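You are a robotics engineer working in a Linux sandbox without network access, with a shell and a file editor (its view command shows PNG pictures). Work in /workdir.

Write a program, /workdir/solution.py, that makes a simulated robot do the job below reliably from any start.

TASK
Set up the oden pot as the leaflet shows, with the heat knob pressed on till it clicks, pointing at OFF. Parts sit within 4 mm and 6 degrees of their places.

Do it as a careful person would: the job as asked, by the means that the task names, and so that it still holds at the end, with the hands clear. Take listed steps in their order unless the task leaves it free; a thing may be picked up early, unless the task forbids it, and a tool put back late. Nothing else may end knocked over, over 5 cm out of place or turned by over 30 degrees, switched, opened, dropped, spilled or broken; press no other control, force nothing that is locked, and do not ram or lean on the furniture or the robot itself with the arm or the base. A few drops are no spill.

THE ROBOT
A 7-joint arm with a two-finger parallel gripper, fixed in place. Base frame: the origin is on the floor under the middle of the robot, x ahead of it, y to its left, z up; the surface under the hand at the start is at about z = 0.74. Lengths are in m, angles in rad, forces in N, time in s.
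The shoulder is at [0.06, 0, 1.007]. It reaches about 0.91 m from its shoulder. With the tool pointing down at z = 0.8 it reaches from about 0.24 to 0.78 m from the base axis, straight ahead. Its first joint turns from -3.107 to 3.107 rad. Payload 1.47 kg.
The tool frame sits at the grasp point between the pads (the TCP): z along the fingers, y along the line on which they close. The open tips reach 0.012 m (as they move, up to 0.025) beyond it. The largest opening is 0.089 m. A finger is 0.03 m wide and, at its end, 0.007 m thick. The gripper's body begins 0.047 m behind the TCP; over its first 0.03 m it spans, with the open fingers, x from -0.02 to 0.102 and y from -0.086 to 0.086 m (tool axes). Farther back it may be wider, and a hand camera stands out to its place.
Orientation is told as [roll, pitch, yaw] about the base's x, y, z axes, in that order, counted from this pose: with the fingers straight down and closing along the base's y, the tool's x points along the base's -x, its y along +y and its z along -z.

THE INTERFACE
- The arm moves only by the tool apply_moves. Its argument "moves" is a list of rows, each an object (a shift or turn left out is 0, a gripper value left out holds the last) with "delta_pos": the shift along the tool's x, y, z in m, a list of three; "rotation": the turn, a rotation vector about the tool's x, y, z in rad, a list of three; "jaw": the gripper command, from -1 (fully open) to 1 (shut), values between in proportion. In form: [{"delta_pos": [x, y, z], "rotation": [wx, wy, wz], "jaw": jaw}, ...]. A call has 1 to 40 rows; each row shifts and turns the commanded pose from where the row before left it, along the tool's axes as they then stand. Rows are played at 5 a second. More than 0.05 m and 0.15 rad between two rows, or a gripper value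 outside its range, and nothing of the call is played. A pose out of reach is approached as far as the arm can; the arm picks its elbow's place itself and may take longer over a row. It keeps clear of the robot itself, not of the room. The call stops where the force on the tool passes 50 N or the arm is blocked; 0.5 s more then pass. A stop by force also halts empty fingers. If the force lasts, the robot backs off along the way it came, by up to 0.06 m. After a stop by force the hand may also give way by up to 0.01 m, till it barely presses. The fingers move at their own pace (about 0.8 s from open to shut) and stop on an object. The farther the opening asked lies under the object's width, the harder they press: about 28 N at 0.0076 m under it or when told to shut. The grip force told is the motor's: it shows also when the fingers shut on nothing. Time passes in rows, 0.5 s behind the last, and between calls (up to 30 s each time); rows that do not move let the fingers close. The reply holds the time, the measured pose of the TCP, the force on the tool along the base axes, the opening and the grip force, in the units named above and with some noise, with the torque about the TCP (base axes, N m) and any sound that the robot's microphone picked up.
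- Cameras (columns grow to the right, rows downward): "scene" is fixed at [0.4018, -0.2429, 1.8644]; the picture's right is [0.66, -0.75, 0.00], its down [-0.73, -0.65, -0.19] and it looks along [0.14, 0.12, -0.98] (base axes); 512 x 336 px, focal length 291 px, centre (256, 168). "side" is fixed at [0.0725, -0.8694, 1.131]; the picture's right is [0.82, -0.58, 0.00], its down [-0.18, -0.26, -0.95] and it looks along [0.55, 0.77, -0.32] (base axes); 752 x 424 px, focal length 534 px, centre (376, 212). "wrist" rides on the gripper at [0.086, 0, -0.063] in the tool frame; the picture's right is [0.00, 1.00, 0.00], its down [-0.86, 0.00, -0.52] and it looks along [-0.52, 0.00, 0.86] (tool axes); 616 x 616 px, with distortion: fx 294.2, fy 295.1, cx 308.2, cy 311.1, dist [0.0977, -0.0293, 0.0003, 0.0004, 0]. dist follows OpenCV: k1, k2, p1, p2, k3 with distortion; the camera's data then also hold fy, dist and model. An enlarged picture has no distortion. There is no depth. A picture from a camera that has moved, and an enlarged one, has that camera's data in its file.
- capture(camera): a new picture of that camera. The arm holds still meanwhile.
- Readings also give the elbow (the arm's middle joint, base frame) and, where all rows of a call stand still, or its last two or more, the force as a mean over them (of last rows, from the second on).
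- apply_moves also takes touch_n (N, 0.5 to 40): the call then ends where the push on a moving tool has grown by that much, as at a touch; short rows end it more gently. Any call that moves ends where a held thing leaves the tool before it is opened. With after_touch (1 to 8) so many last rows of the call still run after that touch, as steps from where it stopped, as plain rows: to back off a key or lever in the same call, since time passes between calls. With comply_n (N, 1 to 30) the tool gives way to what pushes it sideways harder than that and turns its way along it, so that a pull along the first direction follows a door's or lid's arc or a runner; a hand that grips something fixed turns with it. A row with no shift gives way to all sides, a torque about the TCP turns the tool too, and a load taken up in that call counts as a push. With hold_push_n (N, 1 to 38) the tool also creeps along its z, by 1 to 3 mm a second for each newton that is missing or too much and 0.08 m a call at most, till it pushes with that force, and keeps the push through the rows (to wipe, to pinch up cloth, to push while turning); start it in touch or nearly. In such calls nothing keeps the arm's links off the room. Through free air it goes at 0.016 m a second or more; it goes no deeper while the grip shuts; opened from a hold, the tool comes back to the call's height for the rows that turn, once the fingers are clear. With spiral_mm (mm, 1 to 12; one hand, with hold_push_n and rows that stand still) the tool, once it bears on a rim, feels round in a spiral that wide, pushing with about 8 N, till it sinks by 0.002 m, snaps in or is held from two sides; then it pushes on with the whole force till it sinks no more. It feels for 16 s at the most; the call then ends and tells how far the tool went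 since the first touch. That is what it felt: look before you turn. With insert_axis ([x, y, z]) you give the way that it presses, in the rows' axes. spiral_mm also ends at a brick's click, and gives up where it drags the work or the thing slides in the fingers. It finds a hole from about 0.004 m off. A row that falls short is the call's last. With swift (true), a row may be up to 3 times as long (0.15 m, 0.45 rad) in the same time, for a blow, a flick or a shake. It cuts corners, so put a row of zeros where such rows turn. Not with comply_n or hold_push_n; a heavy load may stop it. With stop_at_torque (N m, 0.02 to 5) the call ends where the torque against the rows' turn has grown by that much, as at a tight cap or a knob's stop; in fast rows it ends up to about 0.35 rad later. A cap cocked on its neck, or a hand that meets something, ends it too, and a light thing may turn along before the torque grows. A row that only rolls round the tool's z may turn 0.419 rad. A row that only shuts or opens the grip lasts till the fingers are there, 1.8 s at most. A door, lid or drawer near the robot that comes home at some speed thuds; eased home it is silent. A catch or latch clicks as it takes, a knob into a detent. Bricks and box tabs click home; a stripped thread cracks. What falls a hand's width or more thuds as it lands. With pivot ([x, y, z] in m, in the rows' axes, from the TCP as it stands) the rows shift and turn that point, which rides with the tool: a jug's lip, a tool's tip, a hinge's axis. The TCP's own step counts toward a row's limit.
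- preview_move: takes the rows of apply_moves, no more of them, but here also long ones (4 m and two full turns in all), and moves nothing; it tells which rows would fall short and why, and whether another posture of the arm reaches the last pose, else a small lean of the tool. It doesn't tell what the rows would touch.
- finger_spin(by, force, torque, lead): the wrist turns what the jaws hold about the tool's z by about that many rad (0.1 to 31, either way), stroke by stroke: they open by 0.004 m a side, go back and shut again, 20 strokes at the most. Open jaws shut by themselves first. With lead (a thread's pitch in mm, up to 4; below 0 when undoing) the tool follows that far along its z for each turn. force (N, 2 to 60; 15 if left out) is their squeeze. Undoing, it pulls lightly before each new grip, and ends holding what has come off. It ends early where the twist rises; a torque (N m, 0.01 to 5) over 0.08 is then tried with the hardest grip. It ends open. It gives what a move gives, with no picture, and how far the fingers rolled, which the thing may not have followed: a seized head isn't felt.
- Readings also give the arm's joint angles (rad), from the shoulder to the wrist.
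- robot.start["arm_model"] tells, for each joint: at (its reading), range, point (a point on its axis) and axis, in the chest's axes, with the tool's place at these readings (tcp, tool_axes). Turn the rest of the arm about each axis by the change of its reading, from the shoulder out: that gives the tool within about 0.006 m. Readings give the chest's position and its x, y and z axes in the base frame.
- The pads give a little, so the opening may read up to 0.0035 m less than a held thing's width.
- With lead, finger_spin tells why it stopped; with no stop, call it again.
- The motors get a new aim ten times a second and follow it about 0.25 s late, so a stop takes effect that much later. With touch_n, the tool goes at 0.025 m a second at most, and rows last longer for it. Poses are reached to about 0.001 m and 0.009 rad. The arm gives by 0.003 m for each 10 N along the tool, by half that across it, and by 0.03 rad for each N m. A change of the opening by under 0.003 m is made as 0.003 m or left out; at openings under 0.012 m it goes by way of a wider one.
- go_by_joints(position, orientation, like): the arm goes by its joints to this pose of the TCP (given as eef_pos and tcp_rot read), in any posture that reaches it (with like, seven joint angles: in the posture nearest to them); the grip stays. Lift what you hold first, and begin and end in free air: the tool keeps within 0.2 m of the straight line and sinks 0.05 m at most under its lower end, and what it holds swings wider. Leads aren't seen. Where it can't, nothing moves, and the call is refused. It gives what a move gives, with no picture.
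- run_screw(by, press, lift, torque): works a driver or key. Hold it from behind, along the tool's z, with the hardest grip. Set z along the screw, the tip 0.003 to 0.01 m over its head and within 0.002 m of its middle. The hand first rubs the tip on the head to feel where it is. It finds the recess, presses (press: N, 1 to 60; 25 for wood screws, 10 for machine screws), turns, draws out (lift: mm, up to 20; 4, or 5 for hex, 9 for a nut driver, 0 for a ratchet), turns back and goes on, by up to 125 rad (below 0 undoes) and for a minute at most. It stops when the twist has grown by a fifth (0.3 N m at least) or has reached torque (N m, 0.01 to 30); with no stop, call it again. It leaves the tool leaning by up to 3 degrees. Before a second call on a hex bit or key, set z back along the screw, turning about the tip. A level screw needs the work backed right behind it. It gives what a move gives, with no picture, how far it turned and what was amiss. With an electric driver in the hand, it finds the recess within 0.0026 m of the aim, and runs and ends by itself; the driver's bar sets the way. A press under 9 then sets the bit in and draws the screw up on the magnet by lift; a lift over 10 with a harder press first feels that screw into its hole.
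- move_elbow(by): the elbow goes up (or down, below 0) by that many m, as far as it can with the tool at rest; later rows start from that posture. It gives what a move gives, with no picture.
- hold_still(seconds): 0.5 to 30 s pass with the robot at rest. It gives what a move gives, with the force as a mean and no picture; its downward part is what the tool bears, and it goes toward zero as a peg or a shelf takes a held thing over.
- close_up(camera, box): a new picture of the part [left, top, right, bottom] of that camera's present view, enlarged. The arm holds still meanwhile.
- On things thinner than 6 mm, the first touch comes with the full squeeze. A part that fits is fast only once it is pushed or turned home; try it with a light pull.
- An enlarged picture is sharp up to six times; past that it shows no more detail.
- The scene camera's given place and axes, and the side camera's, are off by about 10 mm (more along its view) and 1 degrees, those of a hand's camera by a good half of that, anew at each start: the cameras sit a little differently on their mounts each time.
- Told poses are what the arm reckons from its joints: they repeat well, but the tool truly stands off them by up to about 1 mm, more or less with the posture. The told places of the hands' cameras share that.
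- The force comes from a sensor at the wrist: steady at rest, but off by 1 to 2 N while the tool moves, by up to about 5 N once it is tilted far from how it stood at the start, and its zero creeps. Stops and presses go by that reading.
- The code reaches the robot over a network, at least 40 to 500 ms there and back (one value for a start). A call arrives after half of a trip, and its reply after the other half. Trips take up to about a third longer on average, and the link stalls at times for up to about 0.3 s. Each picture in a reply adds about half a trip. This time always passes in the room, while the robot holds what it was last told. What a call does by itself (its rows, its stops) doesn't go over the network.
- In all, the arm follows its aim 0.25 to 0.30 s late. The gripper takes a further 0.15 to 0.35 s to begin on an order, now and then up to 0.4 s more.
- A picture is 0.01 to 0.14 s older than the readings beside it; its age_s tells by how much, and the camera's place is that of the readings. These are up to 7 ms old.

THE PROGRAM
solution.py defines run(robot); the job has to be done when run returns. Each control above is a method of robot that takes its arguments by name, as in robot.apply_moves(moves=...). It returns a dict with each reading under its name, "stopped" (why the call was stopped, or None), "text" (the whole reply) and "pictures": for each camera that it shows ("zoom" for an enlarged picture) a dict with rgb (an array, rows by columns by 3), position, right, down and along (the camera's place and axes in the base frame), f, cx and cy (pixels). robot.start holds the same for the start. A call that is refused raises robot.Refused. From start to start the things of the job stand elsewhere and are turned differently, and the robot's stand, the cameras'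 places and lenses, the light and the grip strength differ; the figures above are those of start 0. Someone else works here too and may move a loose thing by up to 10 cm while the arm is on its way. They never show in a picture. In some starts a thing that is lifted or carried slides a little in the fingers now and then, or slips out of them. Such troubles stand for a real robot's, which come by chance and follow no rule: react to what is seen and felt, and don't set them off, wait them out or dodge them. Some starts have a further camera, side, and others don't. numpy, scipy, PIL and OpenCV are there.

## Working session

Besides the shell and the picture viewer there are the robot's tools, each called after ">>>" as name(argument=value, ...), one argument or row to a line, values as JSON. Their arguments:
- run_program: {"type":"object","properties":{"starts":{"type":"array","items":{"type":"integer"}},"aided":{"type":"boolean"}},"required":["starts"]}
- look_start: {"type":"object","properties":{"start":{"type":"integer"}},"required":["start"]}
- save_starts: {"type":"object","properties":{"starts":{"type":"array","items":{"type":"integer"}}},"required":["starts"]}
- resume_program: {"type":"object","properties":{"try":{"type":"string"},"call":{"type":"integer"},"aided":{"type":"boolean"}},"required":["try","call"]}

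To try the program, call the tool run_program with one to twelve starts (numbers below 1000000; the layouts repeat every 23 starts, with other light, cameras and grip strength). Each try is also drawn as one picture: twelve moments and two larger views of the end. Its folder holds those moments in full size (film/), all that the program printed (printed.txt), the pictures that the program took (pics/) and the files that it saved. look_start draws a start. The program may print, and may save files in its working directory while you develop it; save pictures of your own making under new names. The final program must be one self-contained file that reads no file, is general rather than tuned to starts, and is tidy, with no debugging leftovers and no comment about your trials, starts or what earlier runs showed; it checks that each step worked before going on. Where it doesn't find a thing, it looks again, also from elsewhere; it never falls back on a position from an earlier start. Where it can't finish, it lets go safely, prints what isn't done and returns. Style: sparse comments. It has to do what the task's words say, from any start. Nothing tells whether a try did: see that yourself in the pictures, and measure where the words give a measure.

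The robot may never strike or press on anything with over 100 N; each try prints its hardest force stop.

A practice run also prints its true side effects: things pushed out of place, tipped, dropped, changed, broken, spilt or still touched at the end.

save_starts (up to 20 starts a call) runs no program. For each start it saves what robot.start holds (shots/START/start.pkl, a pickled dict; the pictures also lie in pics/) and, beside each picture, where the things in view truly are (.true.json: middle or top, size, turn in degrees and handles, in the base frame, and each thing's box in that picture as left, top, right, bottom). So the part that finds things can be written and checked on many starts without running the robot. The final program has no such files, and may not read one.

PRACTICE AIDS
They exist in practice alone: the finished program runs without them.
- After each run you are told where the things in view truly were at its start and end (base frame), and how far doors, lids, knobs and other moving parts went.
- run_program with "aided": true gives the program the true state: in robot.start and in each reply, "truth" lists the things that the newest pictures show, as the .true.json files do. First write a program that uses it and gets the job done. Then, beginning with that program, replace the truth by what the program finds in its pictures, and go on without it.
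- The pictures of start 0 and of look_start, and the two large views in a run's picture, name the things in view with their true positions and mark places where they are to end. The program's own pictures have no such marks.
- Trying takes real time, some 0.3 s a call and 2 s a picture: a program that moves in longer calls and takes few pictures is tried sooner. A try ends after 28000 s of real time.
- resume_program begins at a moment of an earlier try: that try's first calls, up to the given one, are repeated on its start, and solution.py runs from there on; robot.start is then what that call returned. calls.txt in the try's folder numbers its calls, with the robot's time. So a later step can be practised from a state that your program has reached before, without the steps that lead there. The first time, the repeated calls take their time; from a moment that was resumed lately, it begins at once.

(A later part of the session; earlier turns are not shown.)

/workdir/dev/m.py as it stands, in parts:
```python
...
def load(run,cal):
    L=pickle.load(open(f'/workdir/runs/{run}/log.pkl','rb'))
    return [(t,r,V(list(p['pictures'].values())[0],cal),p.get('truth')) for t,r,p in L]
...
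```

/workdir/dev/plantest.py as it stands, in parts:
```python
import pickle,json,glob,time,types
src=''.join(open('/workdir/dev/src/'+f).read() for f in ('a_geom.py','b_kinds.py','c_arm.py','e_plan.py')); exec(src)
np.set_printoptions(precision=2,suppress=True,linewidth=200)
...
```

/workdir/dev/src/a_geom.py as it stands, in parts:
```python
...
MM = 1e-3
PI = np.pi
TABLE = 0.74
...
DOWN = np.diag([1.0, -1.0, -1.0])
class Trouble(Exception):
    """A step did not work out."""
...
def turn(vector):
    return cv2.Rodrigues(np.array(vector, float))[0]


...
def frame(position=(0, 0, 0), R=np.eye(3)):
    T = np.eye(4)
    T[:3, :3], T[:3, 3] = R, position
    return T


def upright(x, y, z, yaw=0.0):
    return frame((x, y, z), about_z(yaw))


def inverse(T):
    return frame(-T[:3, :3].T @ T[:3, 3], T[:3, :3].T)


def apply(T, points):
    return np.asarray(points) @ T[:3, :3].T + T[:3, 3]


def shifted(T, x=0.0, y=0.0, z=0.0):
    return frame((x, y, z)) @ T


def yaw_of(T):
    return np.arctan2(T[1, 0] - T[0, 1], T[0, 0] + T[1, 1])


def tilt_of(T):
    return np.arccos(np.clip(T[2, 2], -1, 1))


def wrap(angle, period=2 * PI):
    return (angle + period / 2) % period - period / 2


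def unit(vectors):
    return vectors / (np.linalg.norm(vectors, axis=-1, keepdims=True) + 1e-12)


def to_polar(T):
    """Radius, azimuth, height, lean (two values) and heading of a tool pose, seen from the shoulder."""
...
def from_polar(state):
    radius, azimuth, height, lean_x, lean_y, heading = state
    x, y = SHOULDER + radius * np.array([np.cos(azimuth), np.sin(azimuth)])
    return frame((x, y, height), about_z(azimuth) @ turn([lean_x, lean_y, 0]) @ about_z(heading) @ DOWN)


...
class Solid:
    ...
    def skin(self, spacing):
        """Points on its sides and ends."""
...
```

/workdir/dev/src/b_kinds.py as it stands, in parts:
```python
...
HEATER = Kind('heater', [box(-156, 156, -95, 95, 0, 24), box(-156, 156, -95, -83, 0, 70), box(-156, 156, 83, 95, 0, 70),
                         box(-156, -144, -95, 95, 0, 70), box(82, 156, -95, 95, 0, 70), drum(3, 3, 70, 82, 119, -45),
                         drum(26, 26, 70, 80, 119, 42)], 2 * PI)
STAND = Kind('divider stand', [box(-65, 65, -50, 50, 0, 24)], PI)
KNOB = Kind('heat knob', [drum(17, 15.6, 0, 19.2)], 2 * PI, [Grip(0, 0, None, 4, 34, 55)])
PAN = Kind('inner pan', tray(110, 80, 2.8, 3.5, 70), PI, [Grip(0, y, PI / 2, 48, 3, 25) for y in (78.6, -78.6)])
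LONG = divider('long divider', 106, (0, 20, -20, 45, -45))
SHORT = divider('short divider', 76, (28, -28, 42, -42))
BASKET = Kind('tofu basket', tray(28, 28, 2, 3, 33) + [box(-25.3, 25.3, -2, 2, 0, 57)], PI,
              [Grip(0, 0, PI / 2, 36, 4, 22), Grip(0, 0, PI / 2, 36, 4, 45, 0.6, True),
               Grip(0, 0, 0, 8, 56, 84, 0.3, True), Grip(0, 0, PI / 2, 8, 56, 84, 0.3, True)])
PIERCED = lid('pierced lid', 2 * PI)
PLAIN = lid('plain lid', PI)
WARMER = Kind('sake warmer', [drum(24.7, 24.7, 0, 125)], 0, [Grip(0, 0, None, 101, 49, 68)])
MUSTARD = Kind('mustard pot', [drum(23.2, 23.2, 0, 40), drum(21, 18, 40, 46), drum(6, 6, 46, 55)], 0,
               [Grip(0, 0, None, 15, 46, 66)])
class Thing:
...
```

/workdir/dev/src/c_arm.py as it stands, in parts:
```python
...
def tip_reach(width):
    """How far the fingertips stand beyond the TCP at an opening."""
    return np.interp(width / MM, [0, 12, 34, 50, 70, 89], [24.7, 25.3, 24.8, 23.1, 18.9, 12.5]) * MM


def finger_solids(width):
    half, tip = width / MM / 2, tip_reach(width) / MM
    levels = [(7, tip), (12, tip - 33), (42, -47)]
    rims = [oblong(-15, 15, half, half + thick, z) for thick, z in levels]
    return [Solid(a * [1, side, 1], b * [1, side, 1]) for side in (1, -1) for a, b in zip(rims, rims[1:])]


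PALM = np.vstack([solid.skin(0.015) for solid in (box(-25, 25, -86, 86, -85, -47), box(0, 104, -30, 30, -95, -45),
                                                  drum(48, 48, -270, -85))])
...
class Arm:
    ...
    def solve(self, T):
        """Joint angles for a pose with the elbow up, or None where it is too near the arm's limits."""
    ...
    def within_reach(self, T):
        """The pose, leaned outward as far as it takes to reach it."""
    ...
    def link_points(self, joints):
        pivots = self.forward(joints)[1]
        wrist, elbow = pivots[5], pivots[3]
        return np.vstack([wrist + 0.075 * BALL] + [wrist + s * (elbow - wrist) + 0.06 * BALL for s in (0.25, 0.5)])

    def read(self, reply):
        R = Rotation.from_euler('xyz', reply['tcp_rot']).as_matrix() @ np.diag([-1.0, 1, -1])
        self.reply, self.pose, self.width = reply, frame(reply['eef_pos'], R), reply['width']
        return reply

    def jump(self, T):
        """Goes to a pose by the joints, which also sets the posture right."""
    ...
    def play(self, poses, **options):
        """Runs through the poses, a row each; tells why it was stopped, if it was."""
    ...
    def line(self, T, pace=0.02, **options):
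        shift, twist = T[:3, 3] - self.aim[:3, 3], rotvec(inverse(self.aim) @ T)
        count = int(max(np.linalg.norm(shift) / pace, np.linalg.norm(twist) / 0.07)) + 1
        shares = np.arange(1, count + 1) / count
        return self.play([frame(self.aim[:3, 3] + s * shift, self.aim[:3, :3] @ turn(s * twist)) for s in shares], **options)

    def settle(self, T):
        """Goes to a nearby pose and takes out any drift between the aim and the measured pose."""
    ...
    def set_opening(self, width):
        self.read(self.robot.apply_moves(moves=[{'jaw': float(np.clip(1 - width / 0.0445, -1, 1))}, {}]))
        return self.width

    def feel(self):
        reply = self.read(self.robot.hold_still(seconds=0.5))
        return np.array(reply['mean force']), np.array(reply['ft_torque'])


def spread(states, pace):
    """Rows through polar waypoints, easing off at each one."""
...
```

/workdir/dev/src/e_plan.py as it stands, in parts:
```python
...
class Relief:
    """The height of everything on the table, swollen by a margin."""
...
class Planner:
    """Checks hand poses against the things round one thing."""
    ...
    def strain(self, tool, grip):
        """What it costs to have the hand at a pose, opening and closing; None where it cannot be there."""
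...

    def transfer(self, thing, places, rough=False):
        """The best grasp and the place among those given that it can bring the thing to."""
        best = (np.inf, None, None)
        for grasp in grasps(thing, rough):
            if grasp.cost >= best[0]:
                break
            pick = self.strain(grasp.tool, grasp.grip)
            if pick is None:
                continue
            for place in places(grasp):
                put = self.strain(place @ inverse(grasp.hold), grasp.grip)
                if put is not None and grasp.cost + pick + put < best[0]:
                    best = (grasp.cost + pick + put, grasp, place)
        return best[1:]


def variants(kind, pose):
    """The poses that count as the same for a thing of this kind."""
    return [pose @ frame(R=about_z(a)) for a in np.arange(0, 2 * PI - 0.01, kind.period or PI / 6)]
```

```bash
df -h /workdir | tail -1; cd /workdir/dev/src
cat > d_view.py <<'E'
# ---------------------------------------------------------------- pictures

CAMERA = frame((0.0862, 0, -0.0637), np.array([[0, 1, 0], [-0.8556, 0, -0.5177], [-0.5177, 0, 0.8556]]).T)


class View:
    """A picture of the hand camera. The mount correction is shared by all views and changes in place."""

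    def __init__(self, picture, mount, tool, width):
        self.rgb, self.mount, self.tool, self.width = picture['rgb'], mount, tool, width
        axes = np.array([picture['right'], picture['down'], picture['along']]).T
        self.told = frame(picture['position'], Rotation.from_matrix(axes).as_matrix())
        self.focus = np.array([picture['f'], picture.get('fy', picture['f'])])
        self.centre = np.array([picture['cx'], picture['cy']]) - 0.5
        self.lens = picture.get('dist')
        self.size = np.array(self.rgb.shape[1::-1])

    def camera(self):
        return self.told @ frame(self.mount[:3], turn(self.mount[3:]))

    def project(self, points):
        local = apply(inverse(self.camera()), points)
        flat = np.clip(local[..., :2] / np.maximum(local[..., 2:], 1e-3), -1.5, 1.5)
        if self.lens is not None:
            k1, k2, p1, p2 = self.lens[:4]
            x, y = flat[..., 0], flat[..., 1]
            square = x * x + y * y
            gain = 1 + k1 * square + k2 * square ** 2
            flat = np.stack([x * gain + 2 * p1 * x * y + p2 * (square + 2 * x * x),
                             y * gain + 2 * p2 * x * y + p1 * (square + 2 * y * y)], -1)
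        return flat * self.focus + self.centre


E
cat > g_job.py <<'E'
# ---------------------------------------------------------------- the job

class Job:
    def __init__(self, robot):
        self.robot, self.arm, self.mount = robot, Arm(robot), np.zeros(6)
        self.heater, self.stand = Thing(HEATER), Thing(STAND)
        self.parts = [Thing(kind) for kind in (KNOB, PAN, LONG, SHORT, SHORT, BASKET, PIERCED, PLAIN, WARMER, MUSTARD)]
        self.knob, self.pan, self.pierced = self.parts[0], self.parts[1], self.parts[6]
        self.held, self.grasp = None, None

    def around(self, *left_out):
        things = [self.heater, self.stand] + self.parts
        return [thing for thing in things if thing.pose is not None and thing not in left_out]

    # ---- moving

    def hand_points(self):
        points = [PALM] + [solid.skin(0.012) for solid in finger_solids(self.arm.width)]
        return np.vstack(points + ([apply(self.grasp.hold, self.held.kind.skin)] if self.held else []))

    def travel(self, goal):
        """Rises, crosses over everything near the robot, and comes down on the goal."""
        arm, relief, points = self.arm, Relief(self.around(self.held), 0.025), self.hand_points()
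        start, end = to_polar(arm.aim), to_polar(goal)
        height = min(start[2], end[2])
        for _ in range(6):
            first, last = [state if state[2] >= height else to_polar(arm.within_reach(from_polar(np.r_[state[:2], height, state[3:]])))
                           for state in (start, end)]
            middle = [first, last]
            if abs(first[1] - last[1]) > 0.25 or abs(first[5] - last[5]) > 0.6:
                middle[1:1] = [np.r_[0.6, state[1:3], state[3:5] / 2, state[5]] for state in (first, last) if state[0] > 0.63]
            gaps = [relief.gap(apply(T, points)) for T in [from_polar(first)] + spread(middle, 0.03)]
            for joints in [arm.solve(from_polar(state)) for state in middle]:
                gaps += [] if joints is None else [relief.gap(arm.link_points(joints))]
            if min(gaps) > 0.018:
                break
            height += 0.021 - min(gaps)
        stopped = arm.play(spread([start] + middle + [end], 0.032 if self.held else 0.046)) or arm.settle(goal)
        if stopped:
            raise Trouble(stopped)

    def viewpoint(self, point, distance, heading, slant=0.3, side=0.0):
        """A free tool pose that has a point in view: slant is the line of sight's angle to the fingers."""
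        relief, points = Relief(self.around(self.held), 0.025), self.hand_points()
        sight = unit(np.array([-np.tan(slant), np.tan(side), 1]))
        azimuth = to_polar(frame(point, DOWN))[1]
        for more, lean in product((0, 0.05, 0.1, 0.16), (0, 0.1, -0.1, 0.2, -0.2, 0.3, 0.45, 0.6, 0.75, 0.9)):
            R = from_polar([0, azimuth, 0, 0, -lean, np.clip(heading, -2.3, 2.3)])[:3, :3]
            T = frame(point - R @ (CAMERA[:3, 3] + (distance + more) * sight), R)
            if 0.23 < to_polar(T)[0] < 0.7 + 0.05 * lean and relief.gap(apply(T, points)) > 0.025:
                joints = self.arm.solve(T)
                if joints is not None and joints[3] > 0.85 and joints[5] > 0.25:
                    return T
        raise Trouble('there is no place to look from')

    # ---- looking

    def capture(self):
        return View(self.robot.capture(camera='wrist')['pictures']['wrist'], self.mount, self.arm.pose, self.arm.width)

    def enlarge(self, view, points):
        pixels = view.project(points)
        low, high = pixels.min(0).clip(0, view.size), pixels.max(0).clip(0, view.size)
        half = np.clip((high - low).max() / 2 + 15, 60, view.size.min() / 2)
        middle = ((low + high) / 2).clip(half, view.size - half)
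        reply = self.robot.close_up(camera='wrist', box=[int(v) for v in np.r_[middle - half, middle + half]])
        return View(reply['pictures']['zoom'], self.mount, view.tool, view.width)

    def look_at(self, thing, heading, slant=0.3):
        kind = thing.kind
        point = apply(thing.pose, [0, 0, kind.height * 0.8])
        self.travel(self.viewpoint(point, max(0.17, 2.1 * kind.radius), heading, slant))
        view = self.capture()
        return [view, self.enlarge(view, apply(thing.pose, kind.skin))]

    def survey(self):
        views = []
        for azimuth in (0.6, -0.1, -0.8):
            T = from_polar([0.5, azimuth, TABLE + 0.44, 0, -0.45, 0])
            if views or not self.arm.jump(T):
                self.travel(T)
            views.append(self.capture())
        self.recognise(views)

    def calibrate(self):
        views = []
        middle = apply(self.heater.pose, [0, 0, 0.06])
        for heading, distance, slant, side in ((-2.0, 0.3, 0.3, 0), (-1.0, 0.4, 0.1, 0.45), (0, 0.25, 0.55, 0), (0, 0.42, 0.3, -0.5),
                                               (1.0, 0.4, 0.0, 0), (2.0, 0.3, 0.3, 0)):
            self.travel(self.viewpoint(middle, distance, heading, slant, side))
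            view = self.capture()
            views += [view, self.enlarge(view, apply(self.heater.pose, HEATER.skin))]
        self.fit_mount(views)

    def square_heading(self, thing):
        """The heading nearest to outward from which a thing's long side lies across the picture."""
        return wrap(yaw_of(thing.pose) + PI / 2 - to_polar(thing.pose @ frame(R=DOWN))[1], PI)

    def check_pot(self, thing=None):
        views = self.look_at(self.heater, self.square_heading(self.heater))
        if thing:
            views.append(self.enlarge(views[0], apply(thing.pose, thing.kind.skin)))
        for each in [self.heater] + [self.pan] * self.pan.placed + [thing] * bool(thing):
            self.measure(each, views)

    # ---- places

    def place_of(self, thing):
        heater, kind = self.heater.pose, thing.kind
        if kind in (KNOB, PAN, MUSTARD):
            spot = {KNOB: (119, -45, 71), PAN: (-31, 0, 24), MUSTARD: (119, 42, 70)}[kind]
            return heater @ frame(np.array(spot) * MM)
        if kind is WARMER:
            return upright(*apply(self.pierced.pose, np.array([-16.3, 39.3, 0]) * MM)[:2], TABLE + 27.5 * MM)
        pan = upright(*self.pan.pose[:2, 3], TABLE + 24 * MM, yaw_of(heater) + wrap(yaw_of(self.pan.pose) - yaw_of(heater), PI))
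        if kind is SHORT:
            return pan @ upright((36 if thing is self.parts[3] else -36) * MM, 0, 3.5 * MM, PI / 2)
        spot = {LONG: (0, 0, 3.5), BASKET: (72.3, -39.4, 3.5), PIERCED: (-55.8, 0, 65), PLAIN: (55.8, 0, 65)}[kind]
        return pan @ frame(np.array(spot) * MM)

    def sits(self, thing):
        error = inverse(self.place_of(thing)) @ thing.pose
        turned = abs(wrap(yaw_of(error), thing.kind.period)) if thing.kind.period else 0
        return np.linalg.norm(error[:3, 3]) < 0.003 and turned < 0.06 and tilt_of(error) < 0.06

    def free_places(self, thing, planner):
        """Where on the table a grasp could set a thing down, so that it is easy to take from there."""
        relief = Relief(self.around(thing), thing.kind.radius + 0.03)
        spots = [from_polar([radius, azimuth, TABLE, 0, 0, 0])[:3, 3]
                 for radius in np.arange(0.36, 0.66, 0.03) for azimuth in np.arange(-1.0, 1.0, 0.06)]
        spots = [spot for spot in spots if relief.gap(spot[None]) > -0.001 and self.bare(spot, thing.kind.radius)]
        spots.sort(key=lambda spot: np.linalg.norm(spot - thing.pose[:3, 3]))
        goals = variants(thing.kind, self.place_of(thing))

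        def places(grasp):
            here = grasp.tool @ grasp.hold
            for spot, twist in product(spots[:40], (0, 0.7, -0.7)):
                swing = to_polar(frame(spot, DOWN))[1] - to_polar(grasp.tool)[1]
                place = upright(*spot, yaw_of(here) + swing + twist)
                if planner.strain(place @ inverse(grasp.hold), grasp.grip) is not None:
                    if planner.transfer(Thing(thing.kind, place), lambda _: goals, limit=0.8)[0]:
                        return [place]
            return []
        return places

    # ---- handling

    def plan(self, thing):
        planner = Planner(self.arm, self.around(thing))
        goals = variants(thing.kind, self.place_of(thing))
        grasp, place = planner.transfer(thing, lambda _: goals)
        if grasp:
            return grasp, place, True
        grasp, place = planner.transfer(thing, self.free_places(thing, planner), rough=True)
        if grasp:
            return grasp, place, False
        raise Trouble('the hand cannot take it where it lies')

    def pick(self, thing, grasp):
        arm, grip = self.arm, grasp.grip
        arm.set_opening(grip.opening * MM)
        above = arm.within_reach(shifted(grasp.tool, z=thing.kind.height - grip.floor * MM + 0.025))
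        self.travel(above)
        self.confirm(thing, 'above')
        if arm.line(shifted(grasp.tool, z=0.002), pace=0.01, touch_n=6):
            raise Trouble('the fingers met something on the way down')
        arm.settle(grasp.tool)
        if abs(arm.set_opening(0) - grip.width * MM) > max(0.002, 0.1 * grip.width * MM):
            raise Trouble('the fingers did not close on it as they should')
        self.held, self.grasp = thing, grasp
        stopped = arm.line(shifted(grasp.tool, z=0.015), pace=0.006)
        if stopped:
            raise Trouble(stopped)
        self.confirm(thing, 'lifted')

    def put(self, thing, place):
        arm = self.arm
        tool = place @ inverse(self.grasp.hold)
        lift = 0.012 - Relief(self.around(thing), 0.01).gap(apply(place, thing.kind.skin))
        self.travel(shifted(tool, z=lift))
        self.confirm(thing, 'over')
        self.rest = arm.feel()
        stopped = arm.line(shifted(tool, z=-0.004), pace=0.01, touch_n=4)
        height = arm.pose[2, 3] - tool[2, 3]
        print('   put', thing.kind.name, 'height %.1f' % (height / MM), stopped and stopped[:70], arm.reply['force'], arm.reply.get('heard'))
        self.confirm(thing, 'in')
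        thing.pose = arm.pose @ self.grasp.hold
        self.let_go()

    def let_go(self):
        arm = self.arm
        arm.set_opening(self.grasp.grip.opening * MM)
        self.held = None
        gap = Relief(self.around(), 0.01).gap(apply(arm.aim, self.hand_points()))
        arm.line(arm.within_reach(shifted(arm.aim, z=max(0.0, 0.012 - gap))), pace=0.015)

    def press_knob(self):
        arm = self.arm
        top = apply(self.place_of(self.knob), [0, 0, 0.0195])
        arm.set_opening(0)
        T = frame(top + [0, 0, tip_reach(0)], from_polar(to_polar(arm.aim) * [1, 1, 1, 0, 0, 1])[:3, :3])
        self.travel(shifted(T, z=0.015))
        rest = arm.feel()[0]
        arm.line(shifted(T, z=-0.004), pace=0.005, touch_n=4)
        push, heard = np.zeros(3), None
        for _ in range(25):
            step = np.r_[np.clip(push[:2] * 1e-4, -0.002, 0.002), -np.clip((47 - push[2]) * 2.5e-4, 0.0007, 0.004)]
            stopped = arm.play([shifted(arm.aim, *step)] * 3)
            push, heard = np.array(arm.reply['force']) - rest, arm.reply.get('heard')
            print('   press', push, heard, stopped, (arm.pose[:3, 3] - T[:3, 3]) / MM)
            if heard or stopped or push[2] > 46:
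                break
        arm.line(shifted(T, z=0.03), pace=0.008)
        return bool(heard)

    def install(self, thing):
        for _ in range(4):
            try:
                grasp = self.plan(thing)[0]
                self.measure(thing, self.look_at(thing, to_polar(grasp.tool)[5]))
                grasp, place, final = self.plan(thing)
                print(thing.kind.name, 'final' if final else 'fetch', grasp.grip, to_polar(grasp.tool).round(2), to_polar(place @ inverse(grasp.hold)).round(2))
                self.pick(thing, grasp)
                self.put(thing, place)
                if final:
                    if thing is self.knob:
                        self.press_knob()
                    self.check_pot(thing)
                    if self.sits(thing):
                        thing.placed = True
                        return True
                    print('   does not sit')
            except Trouble as trouble:
                print(f'{thing.kind.name}: {trouble}')
                self.confirm(thing, 'trouble')
                if self.grasp:
                    self.let_go()
                self.arm.set_opening(0.089)
                self.survey()
        return False


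def run(robot):
    job = Job(robot)
    job.survey()
    job.calibrate()
    for thing in job.parts:
        if not job.install(thing):
            print('not done', thing.kind.name)
            break
E
python - <<'E'
s=open('e_plan.py').read()
s=s.replace("def transfer(self, thing, places, rough=False):","def transfer(self, thing, places, rough=False, limit=np.inf):").replace("best = (np.inf, None, None)","best = (limit, None, None)")
open('e_plan.py','w').write(s)
E
cat > z_aid.py <<'E'


# ================= dev harness
import pickle, time, traceback
np.set_printoptions(precision=2, suppress=True, linewidth=200)
LOG, TRUTH, TAG = [], {}, ['']
class Spy:
    def __init__(s, robot):
        s.r, s.start, s.Refused, s.n, s.last = robot, robot.start, robot.Refused, 0, None
    def __getattr__(s, name):
        def call(**k):
            r = getattr(s.r, name)(**k); s.n += 1
            e = {a: b for a, b in r.items() if a not in ('pictures', 'text')}
            e.update(n=s.n, call=name, tag=TAG[0])
            if r.get('heard') or (r.get('stopped') and 'as much as was asked' not in r['stopped']): print('   !!', s.n, name, r.get('heard'), r.get('stopped'))
            if r.get('pictures'):
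                cam, p = list(r['pictures'].items())[0]
                e.update(cam=cam, pic={a: b for a, b in p.items() if a != 'rgb'}, arm=s.last)
                if name == 'capture' and 'truth' in r: TRUTH['now'] = r['truth']
            if 'eef_pos' in r: s.last = {a: r[a] for a in ('eef_pos', 'tcp_rot', 'width', 'joint angles')}
            LOG.append(e)
            return r
        return call
def true_poses(kind, truth=None):
    out = []
    for t in truth or TRUTH['now']:
        if t['name'].endswith(kind.name):
            z = t['centre'][2] - t['size'][2] / 2
            if abs(z - TABLE - kind.foot) < .002: z = TABLE + kind.foot
            out.append((upright(*t['centre'][:2], z, np.radians(t['yaw'])), t))
    return out
E
cat > y_truth.py <<'E'


def _recognise(self, views):
    T = {}
    for e in [e for e in LOG if e['call'] == 'capture'][-len(views):]:
        for t in e['truth']: T[t['name'], tuple(t['centre'])] = t
    for th in [self.heater, self.stand] + self.parts:
        if th.placed: continue
        c = sorted(true_poses(th.kind, list(T.values())), key=lambda c: -np.hypot(*c[0][:2, 3]))
        if th.kind is SHORT: c = [x for x in c if not any(o.placed and o.kind is SHORT and np.linalg.norm(o.pose[:2,3]-x[0][:2,3])<.01 for o in self.parts)]; th.pose = c[0 if th is self.parts[3] else -1][0]
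        elif c: th.pose = c[0][0]
        else: print('not seen', th.kind.name)
def _measure(self, thing, views):
    LOG[-1].setdefault('measure', []).append(thing.kind.name)
    c = true_poses(thing.kind)
    if not c: raise Trouble('not seen')
    T, t = min(c, key=lambda c: np.linalg.norm(c[0][:3, 3] - thing.pose[:3, 3]))
    d = np.linalg.norm(T[:3, 3] - thing.pose[:3, 3])
    if d > .003 or t['tilt'] > 4: print('   MOVED', thing.kind.name, (T[:3, 3] - thing.pose[:3, 3]) / MM, t['yaw'], t['tilt'])
    thing.pose = T
def _confirm(self, thing, tag):
    TAG[0] = tag + ':' + thing.kind.name
    v = self.capture()
    if self.held:
        P = self.arm.pose @ self.grasp.hold; LOG[-1]['hold'] = self.grasp.hold
        if tag in ('lifted', 'over'): self.enlarge(v, apply(P, thing.kind.skin))
    else: P = thing.pose
    TAG[0] = ''
    c = true_poses(thing.kind)
    if not c: print('   ', tag, 'not seen'); return
    T, t = min(c, key=lambda c: np.linalg.norm(c[0][:3, 3] - P[:3, 3]))
    d = self.arm.pose[:3, :3].T @ (np.array(t['centre']) - apply(P, [0, 0, t['size'][2] / 2])) / MM
    dy = np.degrees(wrap(yaw_of(T) - yaw_of(P), thing.kind.period or 1e-6))
    print('   ', tag, 'off(tool)', d.round(1), 'yaw %.1f tilt %d (%.0f)' % (dy, t['tilt'], np.degrees(tilt_of(P))), 'w', self.arm.width, 'q3', self.arm.reply['joint angles'][2], '<<<<' if np.abs(d).max() > 2 or abs(dy) > 2 or abs(t['tilt']-np.degrees(tilt_of(P)))>2.5 and tag!='above' else '')
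    if tag == 'above' and np.abs(d).max() > 4: thing.pose = T; raise Trouble('moved')
Job.recognise, Job.measure, Job.confirm = _recognise, _measure, _confirm
Job.fit_mount = lambda s, v: None
Job.bare = lambda s, spot, r: spot[0] > .25 + r and abs(spot[1]) < .55
E
cat > zz_run.py <<'E'
_run = run
def run(robot):
    t0 = time.time(); c0 = time.process_time()
    try: _run(Spy(robot))
    except Exception: traceback.print_exc(); print(traceback.format_exc()[-900:])
    pickle.dump(LOG, open('log.pkl', 'wb'))
    print('real %.0f cpu %.0f calls %d' % (time.time() - t0, time.process_time() - c0, len(LOG)))
E
cat a_geom.py b_kinds.py c_arm.py d_view.py e_plan.py g_job.py z_aid.py y_truth.py zz_run.py > /workdir/solution.py; python -c "import sys; sys.path.insert(0,'/workdir'); import solution"
```

```text
/dev/vda        252G  1.8G   80G   3% /
```

>>> run_program(
  starts=[0],
  aided=true,
)

```text
start 0: the program ran to its end; ended at 455 s after 359 calls; force stops 0; side effects: none; picture: runs/012_start0/film.png
truly, at the start (base frame, m): oden heater middle [0.483, -0.029, 0.781], turned 85.0 degrees; inner pan middle [0.429, 0.282, 0.775], turned -74.0 degrees; long divider middle [0.676, 0.324, 0.778], turned -76.0 degrees; short divider middle [0.606, 0.308, 0.778], turned -76.0 degrees; short divider middle [0.641, 0.316, 0.778], turned -76.0 degrees; tofu basket middle [0.607, -0.497, 0.768], turned -110.0 degrees; pierced lid middle [0.447, -0.307, 0.758], turned 62.0 degrees; plain lid middle [0.667, -0.28, 0.758], turned 180.0 degrees; sake warmer middle [0.726, 0.077, 0.802], turned 61.0 degrees; mustard pot middle [0.718, -0.477, 0.767], turned 167.0 degrees; heat knob middle [0.412, -0.455, 0.75], turned -60.0 degrees
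truly, at the end (base frame, m): oden heater middle [0.483, -0.029, 0.781], turned 85.0 degrees; inner pan middle [0.481, -0.06, 0.799], turned 85.0 degrees; long divider middle [0.481, -0.06, 0.796], turned 85.0 degrees; short divider middle [0.478, -0.096, 0.796], turned 175.0 degrees; short divider middle [0.484, -0.024, 0.796], turned 175.0 degrees; tofu basket middle [0.527, 0.008, 0.796], turned 85.0 degrees; pierced lid middle [0.477, -0.115, 0.847], turned 85.0 degrees; plain lid middle [0.486, -0.005, 0.847], turned -95.0 degrees; sake warmer middle [0.436, -0.127, 0.83], turned 30.0 degrees; mustard pot middle [0.452, 0.093, 0.837], turned -65.0 degrees; heat knob middle [0.539, 0.085, 0.821], turned 85.0 degrees
ff(tool) [ 0.2 -0.2 -0.4] yaw -0.0 tilt 0 (0) w 0.0039 q3 -0.023 
pierced lid final Grip(x=0, y=0, across=1.5707963267948966, floor=17, width=12, opening=35, slack=0.0, rough=False) [ 0.49 -0.67  0.78  0.    0.   -1.39] [ 0.43 -0.27  0.87  0.    0.   -1.39]
    above off(tool) [0. 0. 0.] yaw 0.0 tilt 0 (0) w 0.0348 q3 -0.276 
    lifted off(tool) [-0.6 -0.4  0.3] yaw 0.2 tilt 0 (0) w 0.012 q3 -0.267 
    over off(tool) [-0.4  0.1 -0.1] yaw 0.1 tilt 0 (0) w 0.012 q3 -0.113 
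   put pierced lid height 0.1 stopped in row 3: the force on the tool changed by as much as was aske [0.2, 0.0, -0.1] None
    in off(tool) [-0.6  0.5  0.1] yaw -0.0 tilt 0 (0) w 0.012 q3 -0.113 
plain lid final Grip(x=0, y=0, across=1.5707963267948966, floor=17, width=12, opening=35, slack=0.0, rough=False) [ 0.67 -0.43  0.78  0.    0.    0.43] [ 0.43 -0.01  0.87  0.    0.    1.49]
    above off(tool) [0. 0. 0.] yaw 0.0 tilt 0 (0) w 0.0351 q3 -0.171 
    lifted off(tool) [-0.7  0.3 -0.8] yaw 0.2 tilt 0 (0) w 0.012 q3 -0.162 
    over off(tool) [-0.2 -0.1 -0. ] yaw 0.2 tilt 0 (0) w 0.012 q3 0.08 
   put plain lid height -0.4 stopped in row 5: the force on the tool changed by as much as was aske [0.1, -0.3, 0.3] None
    in off(tool) [-0.7 -0.4 -0.4] yaw 0.2 tilt 0 (0) w 0.012 q3 0.08 
sake warmer final Grip(x=0, y=0, across=None, floor=101, width=49, opening=68, slack=0.0, rough=False) [ 0.67  0.12  0.86  0.    0.   -0.  ] [ 0.4  -0.33  0.89  0.    0.   -0.1 ]
    above off(tool) [-0.   0.   0.5] yaw 0.0 tilt 0 (0) w 0.0684 q3 0.168 
    lifted off(tool) [-0.2  0.3  0.4] yaw -0.0 tilt 0 (0) w 0.0489 q3 0.162 
    over off(tool) [-0.9 -0.4 -0.5] yaw -0.0 tilt 0 (0) w 0.0489 q3 -0.044 
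   put sake warmer height 0.2 stopped in row 12: the force on the tool changed by as much as was ask [0.3, -0.2, 0.5] None
    in off(tool) [-1.5  0.8 -0.8] yaw -0.0 tilt 0 (1) w 0.0489 q3 -0.051 
mustard pot final Grip(x=0, y=0, across=None, floor=15, width=46, opening=66, slack=0.0, rough=False) [ 0.8  -0.62  0.78 -0.1  -0.39 -0.26] [ 0.4   0.22  0.85  0.36 -0.17  1.13]
    above off(tool) [-0.2  0.   0.5] yaw 0.0 tilt 0 (0) w 0.0653 q3 -0.227 
    lifted off(tool) [ 0.4 -0.7  0.7] yaw -0.0 tilt 0 (0) w 0.046 q3 -0.22 
    over off(tool) [ 0.2 -0.1  0.8] yaw 0.0 tilt 0 (0) w 0.046 q3 0.052 
   put mustard pot height 0.6 stopped in row 3: the force on the tool changed by as much as was aske [0.2, -0.3, 0.8] None
    in off(tool) [ 0.6 -0.1  0.3] yaw 0.0 tilt 0 (0) w 0.046 q3 0.051 
real 346 cpu 6 calls 359
```

```bash
cd /workdir; cut -c1-190 runs/012*/printed.txt | sed 's/Grip(.*rough=[A-Za-z]*)//' | head -60
```

```text
not seen divider stand
heat knob final  [ 0.58 -0.91  0.77  0.    0.   -0.52] [0.49 0.18 0.84 0.   0.   0.92]
    above off(tool) [0. 0. 0.] yaw 0.0 tilt 0 (0) w 0.0549 q3 -0.546 
    lifted off(tool) [ 0.2  0.5 -1.2] yaw -0.1 tilt 0 (0) w 0.0335 q3 -0.52 
    over off(tool) [ 0.5 -0.4 -1.4] yaw -0.4 tilt 0 (0) w 0.0335 q3 0.068 
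   put heat knob height 0.0 stopped in row 3: the force on the tool changed by as much as was aske [1.7, -1.9, 0.4] None
    in off(tool) [ 0.1 -0.2 -1. ] yaw -0.2 tilt 0 (0) w 0.0335 q3 0.066 
   press [-2.12 -0.36  6.6 ] None None [ 0.9  -0.33  1.4 ]
   press [-5.82 -2.06 14.1 ] None None [ 0.9  -0.23  1.2 ]
   press [-8.12 -1.66 20.8 ] None None [ 1.   -0.23  0.9 ]
   !! 70 apply_moves snap None
   press [-8.92 -0.76 24.5 ] snap None [ 0.8  -0.33  0.  ]
inner pan final  [0.39 0.73 0.81 0.   0.   1.12] [ 0.5  -0.13  0.84  0.    0.   -1.53]
    above off(tool) [0. 0. 0.] yaw 0.0 tilt 0 (0) w 0.0247 q3 0.318 
    lifted off(tool) [ 0.4 -0.3  2.2] yaw 0.3 tilt 1 (0) w 0.0031 q3 0.321 <<<<
    over off(tool) [0.4 0.2 1.6] yaw -0.2 tilt 1 (0) w 0.0031 q3 -0.068 
   put inner pan height 0.4 stopped in row 7: the force on the tool changed by as much as was aske [0.1, 0.1, -2.2] None
    in off(tool) [-0.  -0.3  1. ] yaw -0.2 tilt 0 (0) w 0.0029 q3 -0.07 
long divider final  [0.7  0.48 0.8  0.   0.   1.33] [ 0.43 -0.14  0.82  0.    0.   -1.52]
    above off(tool) [0. 0. 0.] yaw 0.0 tilt 4 (0) w 0.0179 q3 0.248 
    lifted off(tool) [ 0.9 -0.1 -0.7] yaw 0.0 tilt 0 (0) w 0.0029 q3 0.244 
    over off(tool) [ 1.  -0.1 -0.3] yaw -0.1 tilt 1 (0) w 0.0029 q3 -0.188 
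   put long divider height 0.3 stopped in row 9: the force on the tool changed by as much as was aske [0.1, 0.3, -0.2] None
    in off(tool) [ 1.1  0.4 -0.2] yaw -0.1 tilt 1 (1) w 0.0029 q3 -0.185 
short divider final  [0.67 0.56 0.8  0.   0.   1.26] [ 0.47 -0.06  0.82  0.    0.   -0.03]
    above off(tool) [0. 0. 0.] yaw 0.0 tilt 0 (0) w 0.0179 q3 0.154 
    lifted off(tool) [-0.1  0.3  0.1] yaw -0.3 tilt 0 (0) w 0.0029 q3 0.12 
    over off(tool) [-0.2 -0.5 -0.8] yaw 0.2 tilt 0 (0) w 0.0029 q3 -0.243 
   put short divider height 0.2 stopped in row 9: the force on the tool changed by as much as was aske [-0.6, -0.6, 0.7] None
    in off(tool) [ 0.1  0.  -0.6] yaw 0.2 tilt 0 (0) w 0.0029 q3 -0.227 
short divider final  [0.64 0.58 0.8  0.   0.   1.24] [ 0.47 -0.21  0.82  0.    0.    0.13]
    above off(tool) [0. 0. 0.] yaw 0.0 tilt 0 (0) w 0.0179 q3 0.122 
    lifted off(tool) [-0.2 -0.1 -0.5] yaw -0.1 tilt 0 (0) w 0.0029 q3 0.124 
    over off(tool) [-0.5 -0.5 -0.5] yaw -0.2 tilt 0 (0) w 0.0029 q3 -0.3 
   put short divider height 0.4 stopped in row 9: the force on the tool changed by as much as was aske [-0.1, 0.1, 0.6] None
    in off(tool) [-0.   0.4 -0.2] yaw -0.2 tilt 0 (0) w 0.0029 q3 -0.279 
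tofu basket final  [ 0.74 -0.73  0.8  -0.28 -0.11 -1.19] [ 0.47  0.    0.83  0.3  -0.03  1.48]
    above off(tool) [-0.1  0.   0.5] yaw 0.0 tilt 0 (0) w 0.0221 q3 -0.541 
    lifted off(tool) [-0.2 -0.  -0.3] yaw -0.0 tilt 0 (0) w 0.0039 q3 -0.534 
    over off(tool) [ 0.4 -0.4  0.7] yaw -0.2 tilt 0 (0) w 0.0039 q3 -0.04 
   put tofu basket height 0.6 stopped in row 9: the force on the tool changed by as much as was aske [0.0, -0.2, 0.5] None
    in off(tool) [ 0.2 -0.2 -0.4] yaw -0.0 tilt 0 (0) w 0.0039 q3 -0.023 
pierced lid final  [ 0.49 -0.67  0.78  0.    0.   -1.39] [ 0.43 -0.27  0.87  0.    0.   -1.39
    above off(tool) [0. 0. 0.] yaw 0.0 tilt 0 (0) w 0.0348 q3 -0.276 
    lifted off(tool) [-0.6 -0.4  0.3] yaw 0.2 tilt 0 (0) w 0.012 q3 -0.267 
    over off(tool) [-0.4  0.1 -0.1] yaw 0.1 tilt 0 (0) w 0.012 q3 -0.113 
   put pierced lid height 0.1 stopped in row 3: the force on the tool changed by as much as was aske [0.2, 0.0, -0.1] None
    in off(tool) [-0.6  0.5  0.1] yaw -0.0 tilt 0 (0) w 0.012 q3 -0.113 
plain lid final  [ 0.67 -0.43  0.78  0.    0.    0.43] [ 0.43 -0.01  0.87  0.    0.    1.49]
    above off(tool) [0. 0. 0.] yaw 0.0 tilt 0 (0) w 0.0351 q3 -0.171 
    lifted off(tool) [-0.7  0.3 -0.8] yaw 0.2 tilt 0 (0) w 0.012 q3 -0.162 
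    over off(tool) [-0.2 -0.1 -0. ] yaw 0.2 tilt 0 (0) w 0.012 q3 0.08 
   put plain lid height -0.4 stopped in row 5: the force on the tool changed by as much as was aske [0.1, -0.3, 0.3] None
    in off(tool) [-0.7 -0.4 -0.4] yaw 0.2 tilt 0 (0) w 0.012 q3 0.08 
sake warmer final  [ 0.67  0.12  0.86  0.    0.   -0.  ] [ 0.4  -0.33  0.89  0.    0.   -0.1 ]
    above off(tool) [-0.   0.   0.5] yaw 0.0 tilt 0 (0) w 0.0684 q3 0.168 
    lifted off(tool) [-0.2  0.3  0.4] yaw -0.0 tilt 0 (0) w 0.0489 q3 0.162 
    over off(tool) [-0.9 -0.4 -0.5] yaw -0.0 tilt 0 (0) w 0.0489 q3 -0.044 
   put sake warmer height 0.2 stopped in row 12: the force on the tool changed by as much as was ask [0.3, -0.2, 0.5] None
    in off(tool) [-1.5  0.8 -0.8] yaw -0.0 tilt 0 (1) w 0.0489 q3 -0.051 
```

View /workdir/runs/012_start0/film.png

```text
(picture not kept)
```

```bash
cd /workdir; ls runs/012*/pics | head -8; ls runs/012*/film; du -sh runs/012*; python - <<'E'
import pickle
L=pickle.load(open('/workdir/runs/012_start0/log.pkl','rb'))
print([ (t['name'],t['centre']) for e in L[:8] if e['call']=='capture' for t in e['truth']][:14])
print({t['name'] for e in L if 'truth' in e for t in e['truth']})
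E
```

```text
000_scene.json
000_scene.png
000_side.json
000_side.png
000_wrist.json
000_wrist.png
002_wrist.json
002_wrist.png
00_0s.png
01_25s.png
02_49s.png
03_76s.png
04_101s.png
05_127s.png
06_162s.png
07_198s.png
08_247s.png
09_317s.png
10_373s.png
11_455s.png
76M	runs/012_start0
[('oden heater', [0.483, -0.029, 0.781]), ('inner pan', [0.429, 0.282, 0.775]), ('long divider', [0.676, 0.324, 0.778]), ('short divider', [0.606, 0.308, 0.778]), ('short divider', [0.641, 0.316, 0.778]), ('tofu basket', [0.607, -0.497, 0.768]), ('pierced lid', [0.447, -0.307, 0.758]), ('plain lid', [0.667, -0.28, 0.758]), ('sake warmer', [0.726, 0.077, 0.802]), ('mustard pot', [0.718, -0.477, 0.767]), ('heat knob', [0.412, -0.455, 0.75]), ('oden heater', [0.483, -0.029, 0.781]), ('inner pan', [0.429, 0.282, 0.775]), ('long divider', [0.676, 0.324, 0.778])]
{'tofu basket', 'pierced lid', 'mustard pot', 'sake warmer', 'divider stand', 'short divider', 'heat knob', 'inner pan', 'long divider', 'leaflet', 'oden heater', 'plain lid'}
```

```bash
cd /workdir/dev/src; cat > zz_run.py <<'E'
_run = run
def run(robot):
    import contextlib, io
    t0 = time.time(); c0 = time.process_time(); out = io.StringIO()
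    with contextlib.redirect_stdout(out):
        try: _run(Spy(robot))
        except Exception: print('CRASH', traceback.format_exc()[-1200:])
    pickle.dump(LOG, open('log.pkl', 'wb')); open('dev.txt', 'w').write(out.getvalue())
    print('real %.0f cpu %.0f calls %d' % (time.time() - t0, time.process_time() - c0, len(LOG)), 'CRASH' * ('CRASH' in out.getvalue()))
E
cat a_geom.py b_kinds.py c_arm.py d_view.py e_plan.py g_job.py z_aid.py y_truth.py zz_run.py > /workdir/solution.py
```

```text
(no output)
```

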